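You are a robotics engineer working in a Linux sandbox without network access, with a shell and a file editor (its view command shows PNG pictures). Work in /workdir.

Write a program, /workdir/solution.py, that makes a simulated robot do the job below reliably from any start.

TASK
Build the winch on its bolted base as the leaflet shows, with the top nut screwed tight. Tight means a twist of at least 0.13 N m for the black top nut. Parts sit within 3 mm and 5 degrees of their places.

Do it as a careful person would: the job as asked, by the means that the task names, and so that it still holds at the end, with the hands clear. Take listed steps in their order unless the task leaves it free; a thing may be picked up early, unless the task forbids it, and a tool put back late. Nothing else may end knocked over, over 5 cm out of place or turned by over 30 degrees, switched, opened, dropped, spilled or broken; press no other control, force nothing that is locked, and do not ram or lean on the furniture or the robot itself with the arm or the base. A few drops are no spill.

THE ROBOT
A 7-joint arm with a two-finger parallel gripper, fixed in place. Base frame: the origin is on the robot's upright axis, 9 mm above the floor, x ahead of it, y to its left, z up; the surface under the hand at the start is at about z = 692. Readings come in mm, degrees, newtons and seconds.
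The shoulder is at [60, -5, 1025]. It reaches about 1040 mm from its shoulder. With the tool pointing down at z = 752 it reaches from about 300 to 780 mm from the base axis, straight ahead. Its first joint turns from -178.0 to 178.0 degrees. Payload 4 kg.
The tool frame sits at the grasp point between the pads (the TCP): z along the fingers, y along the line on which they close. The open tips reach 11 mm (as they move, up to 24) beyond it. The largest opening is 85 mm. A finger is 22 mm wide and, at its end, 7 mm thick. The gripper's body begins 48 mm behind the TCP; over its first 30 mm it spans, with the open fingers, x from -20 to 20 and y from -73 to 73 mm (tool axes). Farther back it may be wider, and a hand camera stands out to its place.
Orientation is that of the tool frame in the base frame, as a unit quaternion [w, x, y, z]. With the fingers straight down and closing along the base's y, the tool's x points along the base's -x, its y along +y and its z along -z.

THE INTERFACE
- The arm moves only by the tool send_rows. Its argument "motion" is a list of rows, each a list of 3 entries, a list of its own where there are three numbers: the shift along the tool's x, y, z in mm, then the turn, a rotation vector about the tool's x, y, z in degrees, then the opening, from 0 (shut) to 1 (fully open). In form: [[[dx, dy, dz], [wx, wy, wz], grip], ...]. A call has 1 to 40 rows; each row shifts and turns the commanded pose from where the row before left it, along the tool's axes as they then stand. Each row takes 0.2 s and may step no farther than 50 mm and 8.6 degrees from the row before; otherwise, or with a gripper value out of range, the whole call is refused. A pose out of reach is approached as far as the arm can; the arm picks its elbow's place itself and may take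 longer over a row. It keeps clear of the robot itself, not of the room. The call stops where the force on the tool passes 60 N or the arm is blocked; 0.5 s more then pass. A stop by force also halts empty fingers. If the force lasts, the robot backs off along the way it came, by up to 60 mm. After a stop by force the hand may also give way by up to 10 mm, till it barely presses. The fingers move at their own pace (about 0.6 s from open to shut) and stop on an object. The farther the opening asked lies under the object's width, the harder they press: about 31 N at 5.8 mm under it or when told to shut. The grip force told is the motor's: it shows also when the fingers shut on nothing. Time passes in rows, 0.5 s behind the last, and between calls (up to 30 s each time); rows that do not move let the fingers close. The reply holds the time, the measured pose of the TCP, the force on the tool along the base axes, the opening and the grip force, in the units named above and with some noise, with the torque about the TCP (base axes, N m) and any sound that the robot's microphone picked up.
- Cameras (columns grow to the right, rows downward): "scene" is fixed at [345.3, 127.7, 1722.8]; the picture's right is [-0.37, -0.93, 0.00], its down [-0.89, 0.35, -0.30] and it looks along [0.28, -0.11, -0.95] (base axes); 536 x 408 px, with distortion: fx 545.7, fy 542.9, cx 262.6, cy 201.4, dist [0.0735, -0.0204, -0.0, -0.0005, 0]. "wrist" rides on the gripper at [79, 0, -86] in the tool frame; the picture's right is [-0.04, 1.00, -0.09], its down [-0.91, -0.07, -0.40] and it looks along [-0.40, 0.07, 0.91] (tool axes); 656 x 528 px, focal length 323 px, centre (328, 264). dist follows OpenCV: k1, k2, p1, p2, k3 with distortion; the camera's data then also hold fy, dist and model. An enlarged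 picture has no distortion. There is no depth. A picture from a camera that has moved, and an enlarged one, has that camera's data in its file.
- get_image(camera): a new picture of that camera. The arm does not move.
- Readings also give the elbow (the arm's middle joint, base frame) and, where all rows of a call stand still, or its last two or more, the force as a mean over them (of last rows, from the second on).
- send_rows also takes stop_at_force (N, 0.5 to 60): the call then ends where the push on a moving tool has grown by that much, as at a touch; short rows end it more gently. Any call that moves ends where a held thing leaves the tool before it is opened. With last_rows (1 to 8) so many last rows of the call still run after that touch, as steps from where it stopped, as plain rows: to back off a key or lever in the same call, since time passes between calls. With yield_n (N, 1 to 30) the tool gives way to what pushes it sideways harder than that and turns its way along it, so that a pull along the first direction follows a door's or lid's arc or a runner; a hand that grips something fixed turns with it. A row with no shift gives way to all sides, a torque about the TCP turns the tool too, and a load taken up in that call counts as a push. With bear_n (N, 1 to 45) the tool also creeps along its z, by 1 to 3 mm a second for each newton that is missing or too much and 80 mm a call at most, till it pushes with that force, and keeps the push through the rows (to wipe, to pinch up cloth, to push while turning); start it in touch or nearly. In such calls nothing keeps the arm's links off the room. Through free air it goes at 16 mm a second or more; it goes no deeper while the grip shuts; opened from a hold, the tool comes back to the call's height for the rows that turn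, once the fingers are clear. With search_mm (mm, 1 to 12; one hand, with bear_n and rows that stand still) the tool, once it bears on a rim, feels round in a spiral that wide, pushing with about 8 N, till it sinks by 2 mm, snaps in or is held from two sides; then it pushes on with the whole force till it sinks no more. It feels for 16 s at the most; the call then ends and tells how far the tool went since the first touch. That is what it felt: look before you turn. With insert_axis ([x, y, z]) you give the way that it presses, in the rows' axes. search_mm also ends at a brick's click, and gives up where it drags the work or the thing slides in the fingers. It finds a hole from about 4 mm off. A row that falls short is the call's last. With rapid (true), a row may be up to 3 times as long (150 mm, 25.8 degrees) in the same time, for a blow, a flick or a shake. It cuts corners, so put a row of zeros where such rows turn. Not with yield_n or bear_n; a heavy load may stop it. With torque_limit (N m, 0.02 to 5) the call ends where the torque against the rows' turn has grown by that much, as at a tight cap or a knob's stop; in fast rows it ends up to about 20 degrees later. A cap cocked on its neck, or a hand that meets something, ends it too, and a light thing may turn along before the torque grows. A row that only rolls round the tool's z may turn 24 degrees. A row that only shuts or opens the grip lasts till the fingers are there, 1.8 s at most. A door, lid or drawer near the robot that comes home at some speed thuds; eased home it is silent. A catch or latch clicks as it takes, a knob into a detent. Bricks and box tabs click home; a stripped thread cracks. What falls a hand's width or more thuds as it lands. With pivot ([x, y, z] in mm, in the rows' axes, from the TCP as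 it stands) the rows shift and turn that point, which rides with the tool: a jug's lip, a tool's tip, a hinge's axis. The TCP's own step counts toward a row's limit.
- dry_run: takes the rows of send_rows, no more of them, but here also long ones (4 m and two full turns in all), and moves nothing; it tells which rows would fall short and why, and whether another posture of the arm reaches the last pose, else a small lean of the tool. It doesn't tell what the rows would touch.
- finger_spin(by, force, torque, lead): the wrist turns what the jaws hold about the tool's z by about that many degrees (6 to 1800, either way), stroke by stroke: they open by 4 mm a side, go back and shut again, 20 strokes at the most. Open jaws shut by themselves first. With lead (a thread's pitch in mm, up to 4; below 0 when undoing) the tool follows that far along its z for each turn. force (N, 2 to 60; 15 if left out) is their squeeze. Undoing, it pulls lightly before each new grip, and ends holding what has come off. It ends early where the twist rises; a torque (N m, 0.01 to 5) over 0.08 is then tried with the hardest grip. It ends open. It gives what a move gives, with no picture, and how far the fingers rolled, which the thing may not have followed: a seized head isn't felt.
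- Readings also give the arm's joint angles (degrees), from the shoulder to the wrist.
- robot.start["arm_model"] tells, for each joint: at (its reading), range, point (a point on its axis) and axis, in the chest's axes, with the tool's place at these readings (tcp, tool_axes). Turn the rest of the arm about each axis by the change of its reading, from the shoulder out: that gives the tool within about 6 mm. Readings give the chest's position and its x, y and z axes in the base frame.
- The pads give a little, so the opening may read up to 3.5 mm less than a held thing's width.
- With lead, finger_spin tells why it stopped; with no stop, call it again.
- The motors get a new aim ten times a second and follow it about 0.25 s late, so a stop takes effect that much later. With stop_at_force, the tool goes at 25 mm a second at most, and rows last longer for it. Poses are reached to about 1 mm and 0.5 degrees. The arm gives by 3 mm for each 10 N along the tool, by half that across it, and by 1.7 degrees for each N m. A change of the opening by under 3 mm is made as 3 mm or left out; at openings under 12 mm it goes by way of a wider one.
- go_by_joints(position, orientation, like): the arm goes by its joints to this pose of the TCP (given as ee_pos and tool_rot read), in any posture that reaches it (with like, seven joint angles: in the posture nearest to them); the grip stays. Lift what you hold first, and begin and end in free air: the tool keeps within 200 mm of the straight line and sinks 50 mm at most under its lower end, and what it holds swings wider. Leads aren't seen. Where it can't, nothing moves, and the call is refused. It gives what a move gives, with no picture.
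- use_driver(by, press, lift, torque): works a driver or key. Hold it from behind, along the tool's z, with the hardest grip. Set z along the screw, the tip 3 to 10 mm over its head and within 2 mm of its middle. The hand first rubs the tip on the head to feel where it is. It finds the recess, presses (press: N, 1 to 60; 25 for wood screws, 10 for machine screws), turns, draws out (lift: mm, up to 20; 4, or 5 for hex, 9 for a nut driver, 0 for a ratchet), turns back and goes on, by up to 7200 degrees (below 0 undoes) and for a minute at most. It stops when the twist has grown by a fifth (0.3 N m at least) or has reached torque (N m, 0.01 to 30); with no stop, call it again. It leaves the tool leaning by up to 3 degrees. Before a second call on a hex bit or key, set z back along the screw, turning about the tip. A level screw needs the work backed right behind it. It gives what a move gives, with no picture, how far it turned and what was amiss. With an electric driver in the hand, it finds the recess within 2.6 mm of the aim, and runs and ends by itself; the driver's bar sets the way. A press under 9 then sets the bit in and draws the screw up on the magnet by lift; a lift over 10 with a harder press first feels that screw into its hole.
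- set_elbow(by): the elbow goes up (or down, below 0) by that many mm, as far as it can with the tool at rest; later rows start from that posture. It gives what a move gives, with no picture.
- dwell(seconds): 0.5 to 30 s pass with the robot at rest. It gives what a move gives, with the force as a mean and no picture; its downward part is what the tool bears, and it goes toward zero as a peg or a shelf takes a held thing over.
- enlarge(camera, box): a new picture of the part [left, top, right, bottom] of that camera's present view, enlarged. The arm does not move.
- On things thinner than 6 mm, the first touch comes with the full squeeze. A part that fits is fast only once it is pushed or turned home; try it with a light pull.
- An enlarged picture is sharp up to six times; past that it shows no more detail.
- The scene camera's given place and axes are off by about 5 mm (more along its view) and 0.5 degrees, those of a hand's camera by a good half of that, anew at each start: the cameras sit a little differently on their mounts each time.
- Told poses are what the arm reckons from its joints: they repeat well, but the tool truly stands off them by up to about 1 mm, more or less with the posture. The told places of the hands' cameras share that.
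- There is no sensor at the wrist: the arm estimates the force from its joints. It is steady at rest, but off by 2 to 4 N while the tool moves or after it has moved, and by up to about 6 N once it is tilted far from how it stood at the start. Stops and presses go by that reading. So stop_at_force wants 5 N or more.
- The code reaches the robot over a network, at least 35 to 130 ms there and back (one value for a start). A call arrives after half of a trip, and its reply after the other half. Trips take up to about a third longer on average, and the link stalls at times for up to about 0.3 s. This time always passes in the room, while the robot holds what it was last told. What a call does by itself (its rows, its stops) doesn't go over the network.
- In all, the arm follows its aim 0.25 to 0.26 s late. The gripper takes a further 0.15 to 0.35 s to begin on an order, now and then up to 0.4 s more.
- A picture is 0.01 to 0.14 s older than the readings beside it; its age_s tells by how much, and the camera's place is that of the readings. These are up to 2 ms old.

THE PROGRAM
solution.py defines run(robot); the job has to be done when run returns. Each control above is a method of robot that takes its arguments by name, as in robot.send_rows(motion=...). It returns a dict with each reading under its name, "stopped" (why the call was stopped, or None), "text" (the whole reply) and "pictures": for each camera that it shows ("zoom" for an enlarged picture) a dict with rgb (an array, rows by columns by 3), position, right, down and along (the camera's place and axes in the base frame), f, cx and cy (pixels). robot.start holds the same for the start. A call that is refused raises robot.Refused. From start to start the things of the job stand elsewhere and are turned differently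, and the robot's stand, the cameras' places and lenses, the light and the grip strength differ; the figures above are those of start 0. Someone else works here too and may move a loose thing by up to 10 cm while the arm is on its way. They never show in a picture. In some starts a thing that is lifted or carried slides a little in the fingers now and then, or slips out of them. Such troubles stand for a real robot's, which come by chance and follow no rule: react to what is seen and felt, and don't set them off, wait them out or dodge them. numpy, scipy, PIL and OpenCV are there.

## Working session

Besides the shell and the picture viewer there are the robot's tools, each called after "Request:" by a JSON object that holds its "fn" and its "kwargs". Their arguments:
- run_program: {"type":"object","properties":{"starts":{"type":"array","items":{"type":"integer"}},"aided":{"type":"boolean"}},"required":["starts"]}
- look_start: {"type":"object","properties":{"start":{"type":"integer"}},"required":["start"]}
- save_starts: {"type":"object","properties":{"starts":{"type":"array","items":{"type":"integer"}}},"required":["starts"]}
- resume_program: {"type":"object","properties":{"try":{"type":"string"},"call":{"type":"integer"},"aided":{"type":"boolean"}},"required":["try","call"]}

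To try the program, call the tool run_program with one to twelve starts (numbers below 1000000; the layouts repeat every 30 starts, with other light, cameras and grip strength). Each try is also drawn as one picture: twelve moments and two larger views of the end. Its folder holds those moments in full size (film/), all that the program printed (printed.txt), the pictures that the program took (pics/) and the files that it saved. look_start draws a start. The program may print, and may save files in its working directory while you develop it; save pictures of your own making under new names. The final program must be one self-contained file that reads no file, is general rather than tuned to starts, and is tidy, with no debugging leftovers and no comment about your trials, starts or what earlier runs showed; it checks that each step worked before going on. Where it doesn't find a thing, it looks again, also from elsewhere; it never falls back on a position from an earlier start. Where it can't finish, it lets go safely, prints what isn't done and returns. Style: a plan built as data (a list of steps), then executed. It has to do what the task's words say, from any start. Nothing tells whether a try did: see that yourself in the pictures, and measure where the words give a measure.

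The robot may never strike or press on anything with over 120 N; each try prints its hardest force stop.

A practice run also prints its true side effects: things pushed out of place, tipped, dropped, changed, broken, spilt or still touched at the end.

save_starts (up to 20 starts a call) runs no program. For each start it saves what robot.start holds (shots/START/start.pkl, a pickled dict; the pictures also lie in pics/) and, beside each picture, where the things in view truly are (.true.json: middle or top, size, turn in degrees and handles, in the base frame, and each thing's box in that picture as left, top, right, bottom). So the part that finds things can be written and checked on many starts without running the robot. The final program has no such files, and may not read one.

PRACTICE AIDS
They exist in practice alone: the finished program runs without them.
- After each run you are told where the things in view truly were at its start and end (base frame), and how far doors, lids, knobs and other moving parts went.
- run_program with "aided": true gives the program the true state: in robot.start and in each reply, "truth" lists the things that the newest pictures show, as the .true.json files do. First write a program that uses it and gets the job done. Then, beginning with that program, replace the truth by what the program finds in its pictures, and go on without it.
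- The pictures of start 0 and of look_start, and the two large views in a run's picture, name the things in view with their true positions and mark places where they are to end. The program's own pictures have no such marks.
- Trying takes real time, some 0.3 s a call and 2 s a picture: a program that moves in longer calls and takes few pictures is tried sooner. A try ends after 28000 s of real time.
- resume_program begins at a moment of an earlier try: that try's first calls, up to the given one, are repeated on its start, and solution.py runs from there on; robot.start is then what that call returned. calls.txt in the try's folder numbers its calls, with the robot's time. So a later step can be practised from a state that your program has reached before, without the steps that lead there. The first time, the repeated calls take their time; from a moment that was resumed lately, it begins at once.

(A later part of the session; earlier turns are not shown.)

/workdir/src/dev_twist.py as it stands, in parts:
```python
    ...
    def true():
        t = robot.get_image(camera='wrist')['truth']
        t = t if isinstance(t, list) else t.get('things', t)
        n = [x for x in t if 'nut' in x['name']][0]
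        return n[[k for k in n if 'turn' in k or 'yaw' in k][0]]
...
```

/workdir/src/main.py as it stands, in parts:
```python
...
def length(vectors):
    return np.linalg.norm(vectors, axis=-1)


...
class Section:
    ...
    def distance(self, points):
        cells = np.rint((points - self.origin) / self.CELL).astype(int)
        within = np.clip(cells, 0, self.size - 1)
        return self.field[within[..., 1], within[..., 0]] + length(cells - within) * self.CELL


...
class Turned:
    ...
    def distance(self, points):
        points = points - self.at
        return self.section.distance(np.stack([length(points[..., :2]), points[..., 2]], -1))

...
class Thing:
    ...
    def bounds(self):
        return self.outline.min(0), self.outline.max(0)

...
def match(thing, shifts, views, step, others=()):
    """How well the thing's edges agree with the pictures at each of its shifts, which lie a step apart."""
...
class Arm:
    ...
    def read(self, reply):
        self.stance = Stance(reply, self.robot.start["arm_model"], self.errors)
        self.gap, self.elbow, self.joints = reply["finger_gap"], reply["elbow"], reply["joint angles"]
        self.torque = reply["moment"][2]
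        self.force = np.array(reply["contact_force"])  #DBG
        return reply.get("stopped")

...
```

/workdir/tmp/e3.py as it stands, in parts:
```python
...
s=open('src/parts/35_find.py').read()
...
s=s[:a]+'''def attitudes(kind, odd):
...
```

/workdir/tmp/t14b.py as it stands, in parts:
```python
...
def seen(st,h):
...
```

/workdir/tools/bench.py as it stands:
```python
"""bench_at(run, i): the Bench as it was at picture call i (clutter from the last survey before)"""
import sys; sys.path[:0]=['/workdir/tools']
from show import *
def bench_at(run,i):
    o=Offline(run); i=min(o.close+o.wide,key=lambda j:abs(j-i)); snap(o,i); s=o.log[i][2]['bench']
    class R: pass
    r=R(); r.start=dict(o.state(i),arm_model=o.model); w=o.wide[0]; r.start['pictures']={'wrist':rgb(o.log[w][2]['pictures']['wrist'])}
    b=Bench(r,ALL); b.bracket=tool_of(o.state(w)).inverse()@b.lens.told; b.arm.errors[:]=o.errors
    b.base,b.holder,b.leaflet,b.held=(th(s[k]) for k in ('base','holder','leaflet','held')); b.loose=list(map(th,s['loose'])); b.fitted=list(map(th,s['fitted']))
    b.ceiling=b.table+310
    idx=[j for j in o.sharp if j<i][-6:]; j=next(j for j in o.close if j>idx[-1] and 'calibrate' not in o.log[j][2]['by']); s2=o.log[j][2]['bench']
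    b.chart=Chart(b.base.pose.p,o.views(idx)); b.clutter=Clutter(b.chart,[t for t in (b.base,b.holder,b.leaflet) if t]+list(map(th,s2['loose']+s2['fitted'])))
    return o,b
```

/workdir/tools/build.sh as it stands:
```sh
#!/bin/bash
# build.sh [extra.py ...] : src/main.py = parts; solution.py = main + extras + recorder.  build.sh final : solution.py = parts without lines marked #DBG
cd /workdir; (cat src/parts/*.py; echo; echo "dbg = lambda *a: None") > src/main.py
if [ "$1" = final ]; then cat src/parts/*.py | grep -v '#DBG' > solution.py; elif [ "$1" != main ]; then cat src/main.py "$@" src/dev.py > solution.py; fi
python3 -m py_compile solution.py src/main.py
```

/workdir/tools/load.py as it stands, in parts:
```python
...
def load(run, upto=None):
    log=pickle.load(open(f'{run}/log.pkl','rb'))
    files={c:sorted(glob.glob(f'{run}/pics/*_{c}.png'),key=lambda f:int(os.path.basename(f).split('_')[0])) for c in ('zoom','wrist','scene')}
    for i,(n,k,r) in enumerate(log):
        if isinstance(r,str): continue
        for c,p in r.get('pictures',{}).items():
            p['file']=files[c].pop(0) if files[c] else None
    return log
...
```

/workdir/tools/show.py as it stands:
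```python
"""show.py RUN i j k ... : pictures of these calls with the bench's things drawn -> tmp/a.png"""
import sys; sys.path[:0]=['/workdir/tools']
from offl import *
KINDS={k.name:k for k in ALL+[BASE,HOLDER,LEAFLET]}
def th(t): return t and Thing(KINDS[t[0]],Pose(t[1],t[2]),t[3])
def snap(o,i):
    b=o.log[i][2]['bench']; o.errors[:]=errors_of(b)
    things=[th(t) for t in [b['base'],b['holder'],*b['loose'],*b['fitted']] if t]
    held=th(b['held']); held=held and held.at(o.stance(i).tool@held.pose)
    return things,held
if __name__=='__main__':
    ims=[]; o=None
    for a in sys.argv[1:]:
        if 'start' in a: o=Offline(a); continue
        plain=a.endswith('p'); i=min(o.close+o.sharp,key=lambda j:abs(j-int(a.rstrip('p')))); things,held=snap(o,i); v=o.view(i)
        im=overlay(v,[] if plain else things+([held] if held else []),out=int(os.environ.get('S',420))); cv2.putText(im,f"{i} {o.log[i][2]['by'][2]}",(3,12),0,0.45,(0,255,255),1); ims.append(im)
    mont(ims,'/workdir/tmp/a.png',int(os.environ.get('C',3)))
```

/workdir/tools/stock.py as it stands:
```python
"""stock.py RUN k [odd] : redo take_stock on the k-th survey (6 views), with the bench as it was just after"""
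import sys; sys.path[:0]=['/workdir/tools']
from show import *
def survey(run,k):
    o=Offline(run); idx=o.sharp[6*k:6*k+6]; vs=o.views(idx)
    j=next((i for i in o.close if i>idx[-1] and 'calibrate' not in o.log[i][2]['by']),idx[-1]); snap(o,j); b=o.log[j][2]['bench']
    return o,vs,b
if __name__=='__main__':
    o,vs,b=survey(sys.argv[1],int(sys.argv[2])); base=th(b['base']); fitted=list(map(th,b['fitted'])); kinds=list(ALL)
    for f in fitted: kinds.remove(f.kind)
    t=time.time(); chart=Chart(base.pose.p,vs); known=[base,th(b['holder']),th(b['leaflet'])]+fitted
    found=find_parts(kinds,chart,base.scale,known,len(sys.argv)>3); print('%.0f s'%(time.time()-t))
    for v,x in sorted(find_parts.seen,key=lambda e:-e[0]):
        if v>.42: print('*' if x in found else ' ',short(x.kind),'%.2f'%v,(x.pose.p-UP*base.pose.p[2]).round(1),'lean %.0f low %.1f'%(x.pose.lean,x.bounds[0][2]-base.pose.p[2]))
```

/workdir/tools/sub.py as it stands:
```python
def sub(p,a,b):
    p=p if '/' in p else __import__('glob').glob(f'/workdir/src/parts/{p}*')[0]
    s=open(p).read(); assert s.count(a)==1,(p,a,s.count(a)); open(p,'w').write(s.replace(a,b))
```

Request:
{"fn": "save_starts", "kwargs": {"starts": [143,173,203,233,300,301,302,303,304,305,306,307,308,309,310,311,312,313,314,315]}}

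```text
shots/143: start.pkl, pics/000_scene.true.json, pics/000_wrist.true.json
shots/173: start.pkl, pics/000_scene.true.json, pics/000_wrist.true.json
shots/203: start.pkl, pics/000_scene.true.json, pics/000_wrist.true.json
shots/233: start.pkl, pics/000_scene.true.json, pics/000_wrist.true.json
shots/300: start.pkl, pics/000_scene.true.json, pics/000_wrist.true.json
shots/301: start.pkl, pics/000_scene.true.json, pics/000_wrist.true.json
shots/302: start.pkl, pics/000_scene.true.json, pics/000_wrist.true.json
shots/303: start.pkl, pics/000_scene.true.json, pics/000_wrist.true.json
shots/304: start.pkl, pics/000_scene.true.json, pics/000_wrist.true.json
shots/305: start.pkl, pics/000_scene.true.json, pics/000_wrist.true.json
shots/306: start.pkl, pics/000_scene.true.json, pics/000_wrist.true.json
shots/307: start.pkl, pics/000_scene.true.json, pics/000_wrist.true.json
shots/308: start.pkl, pics/000_scene.true.json, pics/000_wrist.true.json
shots/309: start.pkl, pics/000_scene.true.json, pics/000_wrist.true.json
shots/310: start.pkl, pics/000_scene.true.json, pics/000_wrist.true.json
shots/311: start.pkl, pics/000_scene.true.json, pics/000_wrist.true.json
shots/312: start.pkl, pics/000_scene.true.json, pics/000_wrist.true.json
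shots/313: start.pkl, pics/000_scene.true.json, pics/000_wrist.true.json
shots/314: start.pkl, pics/000_scene.true.json, pics/000_wrist.true.json
shots/315: start.pkl, pics/000_scene.true.json, pics/000_wrist.true.json
```

```bash
cd /workdir; cat > tmp/t71.py <<'E'
import json,glob,sys,numpy as np
rows={}
for d in sorted(glob.glob('/workdir/shots/*'),key=lambda d:int(d.split('/')[-1])):
    n=int(d.split('/')[-1]); T={}
    for f in glob.glob(d+'/pics/*.true.json'):
        j=json.load(open(f)); j=j if isinstance(j,list) else j.get('things',j)
        for t in j:
            p=t.get('middle') or t.get('top'); T[(t['name'],round(p[0]),round(p[1]))]=(p[2],t['size'])
    tab=np.median([z-s[2]/2 for (k,_,_),(z,s) in T.items() if k in('brass gear','roller bearing','blue spacer','black top nut','red stripper ring')])
    odd=[(k,round(z-s[2]/2-tab,1)) for (k,_,_),(z,s) in T.items() if abs(z-s[2]/2-tab)>1.2 and k not in('white thrust washer','bottle cap','winch leaflet','feeder arm')]
    fe=[round((z-tab)/s[2]*26.3,1) for (k,_,_),(z,s) in T.items() if k=='feeder arm']
    rows.setdefault(n%30,[]).append(f'{n}:{fe[0] if fe else None}'+(str(odd) if odd else ''))
for k in sorted(rows): print(k,' '.join(rows[k]))
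E
python3 tmp/t71.py
```

```text
Traceback (most recent call last):
  File "/workdir/tmp/t71.py", line 8, in <module>
    p=t.get('middle') or t.get('top'); T[(t['name'],round(p[0]),round(p[1]))]=(p[2],t['size'])
                                                                               ~^^^
TypeError: 'NoneType' object is not subscriptable
```

```bash
cd /workdir && head -c 600 shots/300/pics/000_scene.true.json | tr -d ' \n'
```

```text
{"time_s":0.0,"things":[{"name":"brassgear","centre":[678.0,-92.0,697.0],"size":[33.0,32.0,11.0],"yaw":-173.0,"tilt":0,"foot_top_z":[692.0,703.0],"box":[312,211,327,226]},{"name":"brassgear","centre":[524.0,159.0,697.0],"size":[33.0,32.0,11.0],"yaw":-1.0,"tilt":0,"foot_top_z":[692.0,703.0],"box":[187,183,202,197]},{"name":"whitethrustwasher","centre":[554.0,-142.0,712.0],"size":[43.0,43.0,4.0],"yaw":-91.0,"tilt":0,"foot_top_z":[710.0,714.0],"box":[286,256,307,275]},{"name":"rollerbearing","centre":[726.0,-67.0,699.0
```

Request:
{"fn": "save_starts", "kwargs": {"starts": [316,317,318,319,320,321,322,323,324,325,326,327,328,329,330,335,338,341,346,353]}}

```text
shots/316: start.pkl, pics/000_scene.true.json, pics/000_wrist.true.json
shots/317: start.pkl, pics/000_scene.true.json, pics/000_wrist.true.json
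shots/318: start.pkl, pics/000_scene.true.json, pics/000_wrist.true.json
shots/319: start.pkl, pics/000_scene.true.json, pics/000_wrist.true.json
shots/320: start.pkl, pics/000_scene.true.json, pics/000_wrist.true.json
shots/321: start.pkl, pics/000_scene.true.json, pics/000_wrist.true.json
shots/322: start.pkl, pics/000_scene.true.json, pics/000_wrist.true.json
shots/323: start.pkl, pics/000_scene.true.json, pics/000_wrist.true.json
shots/324: start.pkl, pics/000_scene.true.json, pics/000_wrist.true.json
shots/325: start.pkl, pics/000_scene.true.json, pics/000_wrist.true.json
shots/326: start.pkl, pics/000_scene.true.json, pics/000_wrist.true.json
shots/327: start.pkl, pics/000_scene.true.json, pics/000_wrist.true.json
shots/328: start.pkl, pics/000_scene.true.json, pics/000_wrist.true.json
shots/329: start.pkl, pics/000_scene.true.json, pics/000_wrist.true.json
shots/330: start.pkl, pics/000_scene.true.json, pics/000_wrist.true.json
shots/335: start.pkl, pics/000_scene.true.json, pics/000_wrist.true.json
shots/338: start.pkl, pics/000_scene.true.json, pics/000_wrist.true.json
shots/341: start.pkl, pics/000_scene.true.json, pics/000_wrist.true.json
shots/346: start.pkl, pics/000_scene.true.json, pics/000_wrist.true.json
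shots/353: start.pkl, pics/000_scene.true.json, pics/000_wrist.true.json
```

```bash
cd /workdir && cat > tmp/t71.py <<'E'
import json,glob,sys,numpy as np
rows={}
for d in sorted(glob.glob('/workdir/shots/*'),key=lambda d:int(d.split('/')[-1])):
    n=int(d.split('/')[-1]); T={}
    for f in glob.glob(d+'/pics/*.true.json'):
        for t in json.load(open(f))['things']: T[(t['name'],*t['centre'])]=t
    odd=[(k[0],t['tilt']) for k,t in T.items() if t['tilt']>3 and k[0] not in('winch leaflet','feeder arm')]
    fe=[t['tilt'] for k,t in T.items() if k[0]=='feeder arm']
    rows.setdefault(n%30,[]).append(f'{n}:{fe[0] if fe else None}'+(str(odd) if odd else ''))
print(' | '.join(' '.join(rows[k]) for k in sorted(rows)))
E
python3 tmp/t71.py
```

```text
0:0 300:0 330:0 | 1:19 301:19 | 2:19 302:19 | 3:16 303:16 | 4:18 304:18 | 5:17 305:16 335:17 | 6:18 306:18 | 7:19 307:19 | 8:26 308:26 338:35 | 9:20 309:20 | 10:16 310:16 | 11:7 311:7 341:12 | 312:8 | 313:8 | 314:7 | 315:11 | 316:8 346:8 | 317:19 | 318:20 | 319:7 | 320:21 | 321:0 | 322:37 | 143:90 173:180 203:90 233:90 323:90 353:20 | 324:17 | 325:20 | 326:7 | 327:8 | 328:18 | 329:19
```

```bash
cd /workdir && tools/build.sh
```

```text
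(no output)
```

Request:
{"fn": "run_program", "kwargs": {"starts": [113,173,143,203,233]}}

```text
start 113: the program ran to its end; ended at 1245 s after 686 calls; force stops 0; side effects: none; picture: runs/044_start113/film.png
truly, at the start (base frame, mm): brass gear middle [578.0, 204.0, 765.0], turned -49.0 degrees; brass gear middle [503.0, -113.0, 765.0], turned 128.0 degrees; white thrust washer middle [593.0, -137.0, 781.0], turned 110.0 degrees; roller bearing middle [754.0, 7.0, 767.0], turned -91.0 degrees; roller bearing middle [625.0, 284.0, 767.0], turned -60.0 degrees; blue spacer middle [405.0, 208.0, 764.0], turned 100.0 degrees; winch drum middle [711.0, 167.0, 789.0], turned -87.0 degrees; black lower jaw middle [696.0, -152.0, 766.0], turned -25.0 degrees; red stripper ring middle [699.0, 311.0, 763.0], turned 143.0 degrees; silver upper jaw middle [726.0, -316.0, 765.0], turned 80.0 degrees; feeder arm middle [557.0, 140.0, 773.0], turned 179.0 degrees; winch spindle middle [471.0, -365.0, 801.0], turned -41.0 degrees; black top nut middle [565.0, 347.0, 765.0], turned 110.0 degrees; bottle cap middle [436.0, 40.0, 944.0], turned -131.0 degrees; vinegar bottle middle [436.0, 40.0, 854.0], turned -131.0 degrees; wooden parts holder middle [596.0, -212.0, 780.0], turned -88.0 degrees
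truly, at the end (base frame, mm): winch drum middle [632.0, -4.0, 812.0], turned -117.0 degrees; black lower jaw middle [631.0, -4.0, 851.0], turned -10.0 degrees; red stripper ring middle [631.0, -4.0, 852.0], turned 113.0 degrees; silver upper jaw middle [631.0, -4.0, 864.0], turned 110.0 degrees; feeder arm middle [630.0, -15.0, 864.0], turned -96.0 degrees; winch spindle middle [631.0, -4.0, 864.0], turned 4.0 degrees; black top nut middle [631.0, -4.0, 887.0], turned -87.0 degrees; bottle cap middle [436.0, 40.0, 944.0], turned -131.0 degrees; vinegar bottle middle [436.0, 40.0, 854.0], turned -131.0 degrees; winch leaflet middle [911.0, -10.0, 884.0], turned -96.0 degrees; wooden parts holder middle [596.0, -212.0, 780.0], turned -88.0 degrees
                                                                                                                                                                                                                                                                                                                                                                                                                                                                                                                                                                                                                                                                                                                                                                                                                                                                                                                                                                                                                                                                                                                                                                                                                                                                                                                                                                                                                                                                                                                                                                                                                                                                                                      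                                                                                                                                                                                                                                                                                                                                                                                                                                                                                                                                                                                                                                                                                                                                                                                                                                                                     
real 1843 s, cpu 590 s

start 173: the program ran to its end; ended at 1850 s after 1122 calls; force stops 0; side effects: none; picture: runs/044_start173/film.png
truly, at the start (base frame, mm): brass gear middle [578.0, 204.0, 765.0], turned -49.0 degrees; brass gear middle [503.0, -113.0, 765.0], turned 128.0 degrees; white thrust washer middle [593.0, -137.0, 781.0], turned 110.0 degrees; roller bearing middle [754.0, 7.0, 767.0], turned -91.0 degrees; roller bearing middle [625.0, 284.0, 767.0], turned -60.0 degrees; blue spacer middle [405.0, 208.0, 764.0], turned 100.0 degrees; winch drum middle [711.0, 167.0, 789.0], turned -87.0 degrees; black lower jaw middle [696.0, -152.0, 766.0], turned -25.0 degrees; red stripper ring middle [699.0, 311.0, 763.0], turned 143.0 degrees; silver upper jaw middle [726.0, -316.0, 765.0], turned 80.0 degrees; feeder arm middle [534.0, 140.0, 773.0], turned -160.0 degrees; winch spindle middle [471.0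, -365.0, 801.0], turned -41.0 degrees; black top nut middle [565.0, 347.0, 765.0], turned 110.0 degrees; bottle cap middle [436.0, 40.0, 944.0], turned -131.0 degrees; vinegar bottle middle [436.0, 40.0, 854.0], turned -131.0 degrees; wooden parts holder middle [596.0, -212.0, 780.0], turned -88.0 degrees
truly, at the end (base frame, mm): winch drum middle [630.0, -3.0, 812.0], turned -102.0 degrees; black lower jaw middle [631.0, -4.0, 851.0], turned -11.0 degrees; silver upper jaw middle [631.0, -3.0, 864.0], turned 110.0 degrees; feeder arm middle [629.0, -16.0, 864.0], turned -97.0 degrees; winch spindle middle [631.0, -4.0, 864.0], turned -24.0 degrees; black top nut middle [631.0, -4.0, 887.0], turned -86.0 degrees; bottle cap middle [436.0, 40.0, 944.0], turned -131.0 degrees; vinegar bottle middle [436.0, 40.0, 854.0], turned -131.0 degrees; winch leaflet middle [911.0, -10.0, 884.0], turned -96.0 degrees; wooden parts holder middle [596.0, -212.0, 780.0], turned -88.0 degrees
                                                                                                                                                                                                                                                                                                                                                                                                                                                                                                                                                                                                                                                                                                                                                                                                                                                                                                                                                                                                                                                                                                                                                                                                                                                                                                                                                                                                                                                     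                                                                                                                                                                                                                                                                                                                                                                                                                                                                                                                                                                                                                                                                                                                                                                                                                                                                                                                                                                                                                                                                                                                     
real 4428 s, cpu 3033 s

start 143: the program ran to its end; ended at 1088 s after 538 calls; force stops 0; side effects: none; picture: runs/044_start143/film.png
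truly, at the start (base frame, mm): brass gear middle [578.0, 204.0, 765.0], turned -49.0 degrees; brass gear middle [503.0, -113.0, 765.0], turned 128.0 degrees; white thrust washer middle [593.0, -137.0, 781.0], turned 110.0 degrees; roller bearing middle [754.0, 7.0, 767.0], turned -91.0 degrees; roller bearing middle [625.0, 284.0, 767.0], turned -60.0 degrees; blue spacer middle [405.0, 208.0, 764.0], turned 100.0 degrees; winch drum middle [711.0, 167.0, 789.0], turned -87.0 degrees; black lower jaw middle [696.0, -152.0, 766.0], turned -25.0 degrees; red stripper ring middle [699.0, 311.0, 763.0], turned 143.0 degrees; silver upper jaw middle [726.0, -316.0, 765.0], turned 80.0 degrees; feeder arm middle [552.0, 114.0, 774.0], turned -107.0 degrees; winch spindle middle [471.0, -365.0, 801.0], turned -41.0 degrees; black top nut middle [565.0, 347.0, 765.0], turned 110.0 degrees; bottle cap middle [382.0, -244.0, 944.0], turned -131.0 degrees; vinegar bottle middle [382.0, -244.0, 854.0], turned -131.0 degrees; wooden parts holder middle [596.0, -212.0, 780.0], turned -88.0 degrees
truly, at the end (base frame, mm): winch drum middle [631.0, -4.0, 812.0], turned -102.0 degrees; black lower jaw middle [631.0, -4.0, 851.0], turned -10.0 degrees; silver upper jaw middle [631.0, -4.0, 864.0], turned 109.0 degrees; feeder arm middle [629.0, -16.0, 864.0], turned -98.0 degrees; winch spindle middle [631.0, -3.0, 864.0], turned 5.0 degrees; black top nut middle [631.0, -4.0, 887.0], turned -87.0 degrees; bottle cap middle [382.0, -244.0, 944.0], turned -131.0 degrees; wooden parts holder middle [596.0, -212.0, 780.0], turned -88.0 degrees; vinegar bottle middle [382.0, -244.0, 854.0], turned -131.0 degrees; winch leaflet middle [911.0, -10.0, 884.0], turned -96.0 degrees
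                                                                                                                                                                                                                                                                                                                                                                                                                                                                                                                                                                                                                                                                                                                                                                                                                                                                                                                                                                                                                                                                                                                                                                                                                                                                                                                                                                                                                                                                                                                                                                                                                                                                                                                                                                                                                                                                                                                                                                                                                                                                                                                                                                                                                                                                                                                                                                                                                                                                                                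                                                                           
real 1609 s, cpu 413 s

start 203: the program ran to its end; ended at 1109 s after 566 calls; force stops 0; side effects: none; picture: runs/044_start203/film.png
truly, at the start (base frame, mm): brass gear middle [578.0, 204.0, 765.0], turned -49.0 degrees; brass gear middle [503.0, -113.0, 765.0], turned 128.0 degrees; white thrust washer middle [593.0, -138.0, 781.0], turned 110.0 degrees; roller bearing middle [754.0, 7.0, 767.0], turned -91.0 degrees; roller bearing middle [625.0, 284.0, 767.0], turned -60.0 degrees; blue spacer middle [405.0, 208.0, 764.0], turned 100.0 degrees; winch drum middle [711.0, 167.0, 789.0], turned -87.0 degrees; black lower jaw middle [696.0, -152.0, 766.0], turned -25.0 degrees; red stripper ring middle [699.0, 311.0, 763.0], turned 143.0 degrees; silver upper jaw middle [726.0, -316.0, 765.0], turned 80.0 degrees; feeder arm middle [566.0, 122.0, 774.0], turned -112.0 degrees; winch spindle middle [471.0, -365.0, 801.0], turned -41.0 degrees; black top nut middle [566.0, 347.0, 765.0], turned 110.0 degrees; bottle cap middle [436.0, 40.0, 944.0], turned -131.0 degrees; vinegar bottle middle [436.0, 40.0, 854.0], turned -131.0 degrees; wooden parts holder middle [596.0, -212.0, 780.0], turned -88.0 degrees
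truly, at the end (base frame, mm): winch drum middle [631.0, -4.0, 812.0], turned -102.0 degrees; black lower jaw middle [631.0, -4.0, 851.0], turned -10.0 degrees; silver upper jaw middle [631.0, -4.0, 864.0], turned 110.0 degrees; feeder arm middle [630.0, -16.0, 864.0], turned -97.0 degrees; winch spindle middle [631.0, -4.0, 864.0], turned 4.0 degrees; black top nut middle [631.0, -4.0, 887.0], turned -90.0 degrees; bottle cap middle [436.0, 40.0, 944.0], turned -131.0 degrees; vinegar bottle middle [436.0, 40.0, 854.0], turned -131.0 degrees; winch leaflet middle [911.0, -10.0, 884.0], turned -96.0 degrees; wooden parts holder middle [596.0, -212.0, 780.0], turned -88.0 degrees
                                                                                                                                                                                                                                                                                                                                                                                                                                                                                                                                                                                                                                                                                                                                                                                                                                                                                                                                                                                                                                                                                                                                                                                                                                                                                                                                                                                                                                                                                                                                                                                                                                                                                                                                                                           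                                                                                                                                                                                                                                                                                                                                                                                                                                                                                                                                                                                                                                                                                                                                                                                                
real 1653 s, cpu 453 s

start 233: the program ran to its end; ended at 1108 s after 610 calls; force stops 0; side effects: none; picture: runs/044_start233/film.png
truly, at the start (base frame, mm): brass gear middle [406.0, 236.0, 765.0], turned -49.0 degrees; brass gear middle [503.0, -113.0, 765.0], turned 128.0 degrees; white thrust washer middle [593.0, -137.0, 781.0], turned 110.0 degrees; roller bearing middle [754.0, 7.0, 767.0], turned -91.0 degrees; roller bearing middle [625.0, 284.0, 767.0], turned -60.0 degrees; blue spacer middle [568.0, 148.0, 764.0], turned 104.0 degrees; winch drum middle [711.0, 167.0, 789.0], turned -87.0 degrees; black lower jaw middle [696.0, -152.0, 766.0], turned -25.0 degrees; red stripper ring middle [699.0, 311.0, 763.0], turned 143.0 degrees; silver upper jaw middle [726.0, -316.0, 765.0], turned 80.0 degrees; feeder arm middle [562.0, 93.0, 774.0], turned -153.0 degrees; winch spindle middle [471.0, -365.0, 801.0], turned -41.0 degrees; black top nut middle [565.0, 347.0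, 765.0], turned 110.0 degrees; bottle cap middle [434.0, 40.0, 944.0], turned -131.0 degrees; vinegar bottle middle [434.0, 40.0, 854.0], turned -131.0 degrees
truly, at the end (base frame, mm): winch drum middle [632.0, -4.0, 812.0], turned -102.0 degrees; black lower jaw middle [631.0, -3.0, 851.0], turned -9.0 degrees; silver upper jaw middle [631.0, -4.0, 864.0], turned 110.0 degrees; feeder arm middle [629.0, -15.0, 864.0], turned -97.0 degrees; winch spindle middle [631.0, -3.0, 864.0], turned 4.0 degrees; black top nut middle [631.0, -4.0, 887.0], turned -86.0 degrees; bottle cap middle [434.0, 40.0, 944.0], turned -131.0 degrees; vinegar bottle middle [434.0, 40.0, 854.0], turned -131.0 degrees; wooden parts holder middle [596.0, -212.0, 780.0], turned -88.0 degrees; winch leaflet middle [911.0, -10.0, 884.0], turned -96.0 degrees
                                                                                                                                                                                                                                                                                                                                                                                                                                                                                                                                                                                                                                                                                                                                                                                                                                                                                                                                                                                                                                                                                                                                                                                                                                                                                                                                                                                                                                                                                                                                                                                                           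                                                                                                                                                                                                                                                                                                                                                                                                                                                                                                                                                                                                                                                                                                                                                                                                                                                                                                                                                                
real 1771 s, cpu 478 s
```

```bash
cd /workdir; for s in 113 173; do echo "--- $s"; grep -v "^  #[0-9]*  \|=== step\|^ *$" runs/044_start$s/printed.txt | grep -v "pick \(brass\|white\|roller\|blue\|winch\|black\|red\|silver\)" | sed 's/  */ /g' | cut -c1-130; done
```

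```text
--- 113
 #33 stock 12 missing ['feeder arm']
 #55 base [630.5 -4.1 757.7] [0.945 0.945 1.098] yaw -96.5
 #55 stock 12 missing ['feeder arm']
 #88 stock 12 missing ['feeder arm']
 #119 stock 13 missing []
put a gear on the left pin: the brass gear has moved
 #168 stock 13 missing []
 #439 park feeder arm
 #444 pick feeder arm cost 5.9 tilt -35 twist 73 spare 14 width 60
 #459 parked lean 91 low -0.7
 #493 stock 2 missing ['feeder arm']
 #524 stock 3 missing []
 #529 park feeder arm
 #534 pick feeder arm cost 0.5 tilt -25 twist -7 spare 14 width 60
 #551 parked lean 9 low 0.5
 0.57 0.51] 6 [579.5, 184.2, 773.7] lean 0.0
 0.75 0.65] 9 [578.6, 188.1, 763.5] lean 19.9
 #556 pick feeder arm cost 2.3 tilt 20 twist 69 spare 14 width 37
The winch is built and its top nut is tight.
real 1843 s, cpu 590 s 
--- 173
 #33 stock 12 missing ['feeder arm']
 #55 base [631. -3.5 758.2] [0.948 0.948 1.106] yaw -96.4
 #55 stock 12 missing ['feeder arm']
 #88 stock 12 missing ['feeder arm']
 #119 stock 12 missing ['feeder arm']
 #133 ['heard: thud', 'stopped in row 11: the held thing left the tool; the commanded pose is now the measured one']
put a gear on the left pin: the hand didn't arrive: stopped in row 11: the held thing left the tool; the commanded pose is now the
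 #171 stock 12 missing ['feeder arm']
 #202 stock 12 missing ['feeder arm']
 #207 moved []
 #482 stock 2 missing ['feeder arm']
 #513 stock 2 missing ['feeder arm']
 #545 stock 2 missing ['feeder arm']
 #576 stock 2 missing ['feeder arm']
put on the feeder arm: the feeder arm can't be found
 #614 stock 2 missing ['feeder arm']
 #645 stock 2 missing ['feeder arm']
 #678 stock 2 missing ['feeder arm']
 #709 stock 2 missing ['feeder arm']
put on the feeder arm: the feeder arm can't be found
 #747 stock 2 missing ['feeder arm']
 #778 stock 3 missing []
 #783 park feeder arm
 #788 pick feeder arm cost 6.8 tilt 50 twist -87 spare 14 width 61
 #806 parked lean 85 low 0.4
 #839 stock 2 missing ['feeder arm']
 #870 stock 3 missing []
 #875 park feeder arm
 #880 pick feeder arm cost 2.9 tilt -25 twist -79 spare 14 width 61
 #896 parked lean 10 low 0.2
 0.62 0.48] 14 [583.6, 189.5, 771.0] lean 13.8
 #901 pick feeder arm cost 3.2 tilt 14 twist 73 spare 14 width 37
put on the feeder arm: the feeder arm isn't in the fingers
 #948 stock 3 missing []
 #953 pick feeder arm cost 3.5 tilt 21 twist 68 spare 14 width 37
 #1058 ['stopped in row 5: the held thing left the tool; the commanded pose is now the measured one']
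put in the spindle: the winch spindle isn't in the fingers
 #1096 stock 1 missing []
The winch is built and its top nut is tight.
real 4428 s, cpu 3033 s 
```

```bash
cd /workdir && grep "merits" runs/044_start173/printed.txt | cut -c1-150 | sed -n '4p;6p;8p;10p;12p;14p;16p;18p'; grep "merits" runs/044_start113/printed.txt | cut -c1-150| sed -n '4p;7p'; cat tmp/t54.py; sed -n '/^def match/,/^def slack/p;/^def support/,/^def fit/p' src/parts/30_vision.py | head -70
```

```text
  #119   merits [] false [('eder arm', 0.52)]
  #202   merits [] false [('eder arm', 0.52)]
  #513   merits [] false [('eder arm', 0.52)]
  #576   merits [] false [('eder arm', 0.51)]
  #645   merits [] false [('eder arm', 0.51)]
  #709   merits [] false [('eder arm', 0.52)]
  #778   merits [('eder arm', 0.57, 179)] false []
  #870   merits [('eder arm', 0.59, 90)] false []
  #119   merits [('eder arm', 0.56, 179)] false []
  #524   merits [('eder arm', 0.5, 90)] false []
import sys; sys.path[:0]=['/workdir/tools']
from stock import *
run=sys.argv[1]; kind=globals()[sys.argv[2]]
for k in map(int,sys.argv[3:]):
    o,vs,b=survey(run,k); base=th(b['base']); t=time.time()
    loose=[x for x in map(th,b['loose']) if x.kind is not kind]
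    known=[base,th(b['holder']),th(b['leaflet'])]+list(map(th,b['fitted']))+loose
    chart=Chart(base.pose.p,vs); found=find_parts([kind],chart,base.scale,known,True)
    print(k,'%.0f s'%(time.time()-t),[('*' if x in found else '','%.2f'%v,x.place([0,0,5]).round().tolist(),round(x.pose.lean)) for v,x in sorted(find_parts.seen,key=lambda e:-e[0])[:3]],flush=True)
import resource; print('rss',resource.getrusage(0).ru_maxrss//1024)
def match(thing, shifts, views, step, others=()):
    """How well the thing's edges agree with the pictures at each of its shifts, which lie a step apart."""
    total, count = np.zeros(len(shifts), np.float32), 0
    middle = shifts.mean(0)
    thing, shifts = thing.at(thing.pose.shifted(middle)), shifts - middle
    for view in views:
        points, normals = view.edges_of(thing, others)
        if len(points) < 20:
            continue
        chosen = np.linspace(0, len(points) - 1, min(len(points), 64 + len(points) // 10)).astype(int)
        level = max(1, round(step / 3.5 / view.pixel_size(thing.pose.p)))
        lens = np.array([[view.focal, 0, 0], [0, view.focal, 0], [*(view.centre + 0.5 - level / 2), level]])
        spots = np.float32(view.camera.inverse().apply(thing.place(points[chosen])) @ lens)
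        moves = np.float32(shifts @ view.camera.R @ lens)
        weights = np.float32(doubled(normals[chosen])).ravel() / (1000 * len(chosen))
        for first in range(0, len(shifts), 2000):
            moved = spots + moves[first:first + 2000, None]
            field = sample(view.rough_field(level), moved[..., :2] / moved[..., 2:])
            total[first:first + 2000] += field.reshape(len(moved), -1) @ weights * len(points)
        count += len(points)
    return total / max(count, 1)


def best_of(variants, shifts, score):
    """Of these variants of a thing, the one with the highest score, at its best shift."""
    scores = np.array([score(variant, shifts) for variant in variants])
    variant, shift = np.unravel_index(scores.argmax(), scores.shape)
    return variants[variant].at(variants[variant].pose.shifted(shifts[shift]))


def best_match(variants, shifts, views, step, others=()):
    return best_of(variants, shifts, partial(match, views=views, step=step, others=others))


def slack(shift=(5, 5, 5), lean=0.0, yaw=0.0, scale=0.0, mount=0.0, joints=0.0):
def support(thing, views, others=(), play=1.4):
    """The share of the thing's visible edges that the pictures show, each within some play of its place."""
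    hits = count = 0
    for view in views:
        points, normals = view.edges_of(thing, others)
        if len(points) >= 25:
            size = view.pixel_size(thing.place(points.mean(0)))
            near = max(0.25 / size, 0.5)
            shifts = grid(steps(1, 0.25), steps(1, 0.25)) * play / size
            edges = view.crossings(view.project(thing.place(points)), normals, 1.5 * play / size + near)[1] > 3.5
            edges = ndimage.maximum_filter1d(edges, 2 * round(2 * near) + 1, axis=1)
            columns = np.rint(2 * shifts @ normals.T).astype(int) + edges.shape[1] // 2
            hits += edges[np.arange(len(points)), columns].sum(1).max()
            count += len(points)
    return hits / max(count, 1)


def colour_share(thing, colour, views, others=()):
    """The share of the thing's top face, or of a toppled thing's body, that looks this colour."""
    points = thing.face() if thing.pose.lean < 50 else thing.face(-min(thing.kind.face[1] / 2, 8))
    hits = np.concatenate([view.look_up(view.colours[colour], points[view.shows(points, others)])
                           for view in views])
    return float(hits.mean()) if len(hits) else 0.0
```

```bash
cd /workdir && sed -i "s/round(x.pose.lean)) for v,x/round(x.pose.lean),'low %.1f'%(x.bounds[0][2]-base.pose.p[2])) for v,x/" tmp/t54.py; tools/build.sh main; (python3 tmp/t54.py 044_start173 FEEDER 2 & python3 tmp/t54.py 044_start173 FEEDER 6; wait)
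```

```text
2 325 s [('', '0.52', [546.0, 144.0, 764.0], 1, 'low -21.7'), ('', '0.25', [820.0, 3.0, 770.0], 54, 'low -6.2'), ('', '0.25', [546.0, 144.0, 767.0], 15, 'low -6.5')]
rss 386
6 332 s [('', '0.52', [546.0, 144.0, 764.0], 1, 'low -21.9'), ('', '0.29', [547.0, 145.0, 766.0], 14, 'low -11.9'), ('', '0.27', [818.0, 3.0, 773.0], 53, 'low -3.3')]
rss 387
```

```bash
cd /workdir && cat > tmp/e71.py <<'E'
import sys; sys.path[:0]=['/workdir/tools']
from sub import sub
sub('35','''        scores = np.array([match(variant, tops, chart.views, 3) for variant in variants])
        for _ in range(2):
''','''        scores = np.zeros((len(variants), len(tops)), np.float32)
        next_prop = np.min([thing.distance(tops) for thing in known], 0)
        for row, variant in zip(scores, variants):
            height = tops[:, 2] + variant.bounds[0][2] - chart.origin[2]
            resting = (height > -4.5) & ((height < 4.5) | (next_prop < length(variant.outline).max() + 5)) | (not odd)
            if resting.any():
                row[resting] = match(variant, tops[resting], chart.views, 3)
        for _ in range(2):
''')
E
python3 tmp/e71.py; tools/build.sh main; cat tools/stock.py | head -20; cat > tmp/t72.py <<'E'
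import glob,re,ast,os
names={'ass gear':'GEAR','t washer':'WASHER',' bearing':'BEARING','e spacer':'SPACER','nch drum':'DRUM','ower jaw':'LOWER_JAW','per ring':'RED_RING','pper jaw':'UPPER_JAW','eder arm':'FEEDER',' top nut':'NUT',' spindle':'SPINDLE'}
for f in sorted(glob.glob('/workdir/runs/*/printed.txt')):
    run=f.split('/')[-2]
    if int(run[:3])<30 or not os.path.exists(f.replace('printed.txt','log.pkl')): continue
    text=open(f).read(); L=[l for l in text.split('\n') if ' merits ' in l]; seen=set()
    for k,l in enumerate(L):
        found=ast.literal_eval(l.split('merits ')[1].split(' false')[0])
        for n,v,lean in found:
            if lean>27 and (n,lean//20) not in seen: seen.add((n,lean//20)); print(run,names[n],k-(' base [' in text),v,lean)
E
python3 tmp/t72.py | tee tmp/odd_cases.txt | tr '\n' ';'
```

```text
"""stock.py RUN k [odd] : redo take_stock on the k-th survey (6 views), with the bench as it was just after"""
import sys; sys.path[:0]=['/workdir/tools']
from show import *
def survey(run,k):
    o=Offline(run); idx=o.sharp[6*k:6*k+6]; vs=o.views(idx)
    j=next((i for i in o.close if i>idx[-1] and 'calibrate' not in o.log[i][2]['by']),idx[-1]); snap(o,j); b=o.log[j][2]['bench']
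    return o,vs,b
if __name__=='__main__':
    o,vs,b=survey(sys.argv[1],int(sys.argv[2])); base=th(b['base']); fitted=list(map(th,b['fitted'])); kinds=list(ALL)
    for f in fitted: kinds.remove(f.kind)
    t=time.time(); chart=Chart(base.pose.p,vs); known=[base,th(b['holder']),th(b['leaflet'])]+fitted
    found=find_parts(kinds,chart,base.scale,known,len(sys.argv)>3); print('%.0f s'%(time.time()-t))
    for v,x in sorted(find_parts.seen,key=lambda e:-e[0]):
        if v>.42: print('*' if x in found else ' ',short(x.kind),'%.2f'%v,(x.pose.p-UP*base.pose.p[2]).round(1),'lean %.0f low %.1f'%(x.pose.lean,x.bounds[0][2]-base.pose.p[2]))
030_start33 BEARING 3 0.42 89;030_start49 GEAR 14 0.33 82;031_start44 GEAR 2 0.8 32;031_start51 BEARING 9 0.42 98;032_start49 GEAR 1 0.67 90;034_start51 RED_RING 1 0.44 49;035_start32 FEEDER 3 0.81 179;035_start32 FEEDER 10 0.6 90;035_start41 FEEDER 7 0.54 178;035_start41 SPINDLE 13 0.71 86;035_start41 SPINDLE 19 0.69 73;035_start43 SPINDLE 2 0.55 86;035_start43 FEEDER 7 0.74 180;035_start43 FEEDER 9 0.73 179;035_start43 FEEDER 11 0.59 90;035_start52 FEEDER 9 0.63 179;036_start79 UPPER_JAW 3 0.63 174;038_start82 FEEDER 2 0.61 48;040_start23 FEEDER 2 0.5 89;040_start53 FEEDER 2 0.53 90;040_start83 FEEDER 2 0.59 90;044_start113 FEEDER 2 0.56 179;044_start113 FEEDER 5 0.5 90;044_start143 FEEDER 2 0.61 91;044_start173 FEEDER 14 0.57 179;044_start173 FEEDER 16 0.59 90;044_start203 FEEDER 2 0.6 90;044_start233 FEEDER 2 0.55 90;
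```

```bash
cd /workdir; echo "044_start173 FEEDER 2 none 179
044_start173 FEEDER 6 none 179" >> tmp/odd_cases.txt; sed -i 's/\[:3\]\],flush/[:1]],flush/; /resource/d' tmp/t54.py; cat tmp/odd_cases.txt | xargs -P2 -L1 sh -c 'echo "$0 $1 was $3 $4 ->" $(python3 tmp/t54.py $0 $1 $2 2>&1 | tail -1)' > tmp/odd_out.txt; sed "s/_start/_/; s/[]['(),]//g; s/\.0 / /g" tmp/odd_out.txt
```

```text
Still running in the background as job /tmp/bash_jobs.1000/82dfee0e7636 (pid 14065).
```

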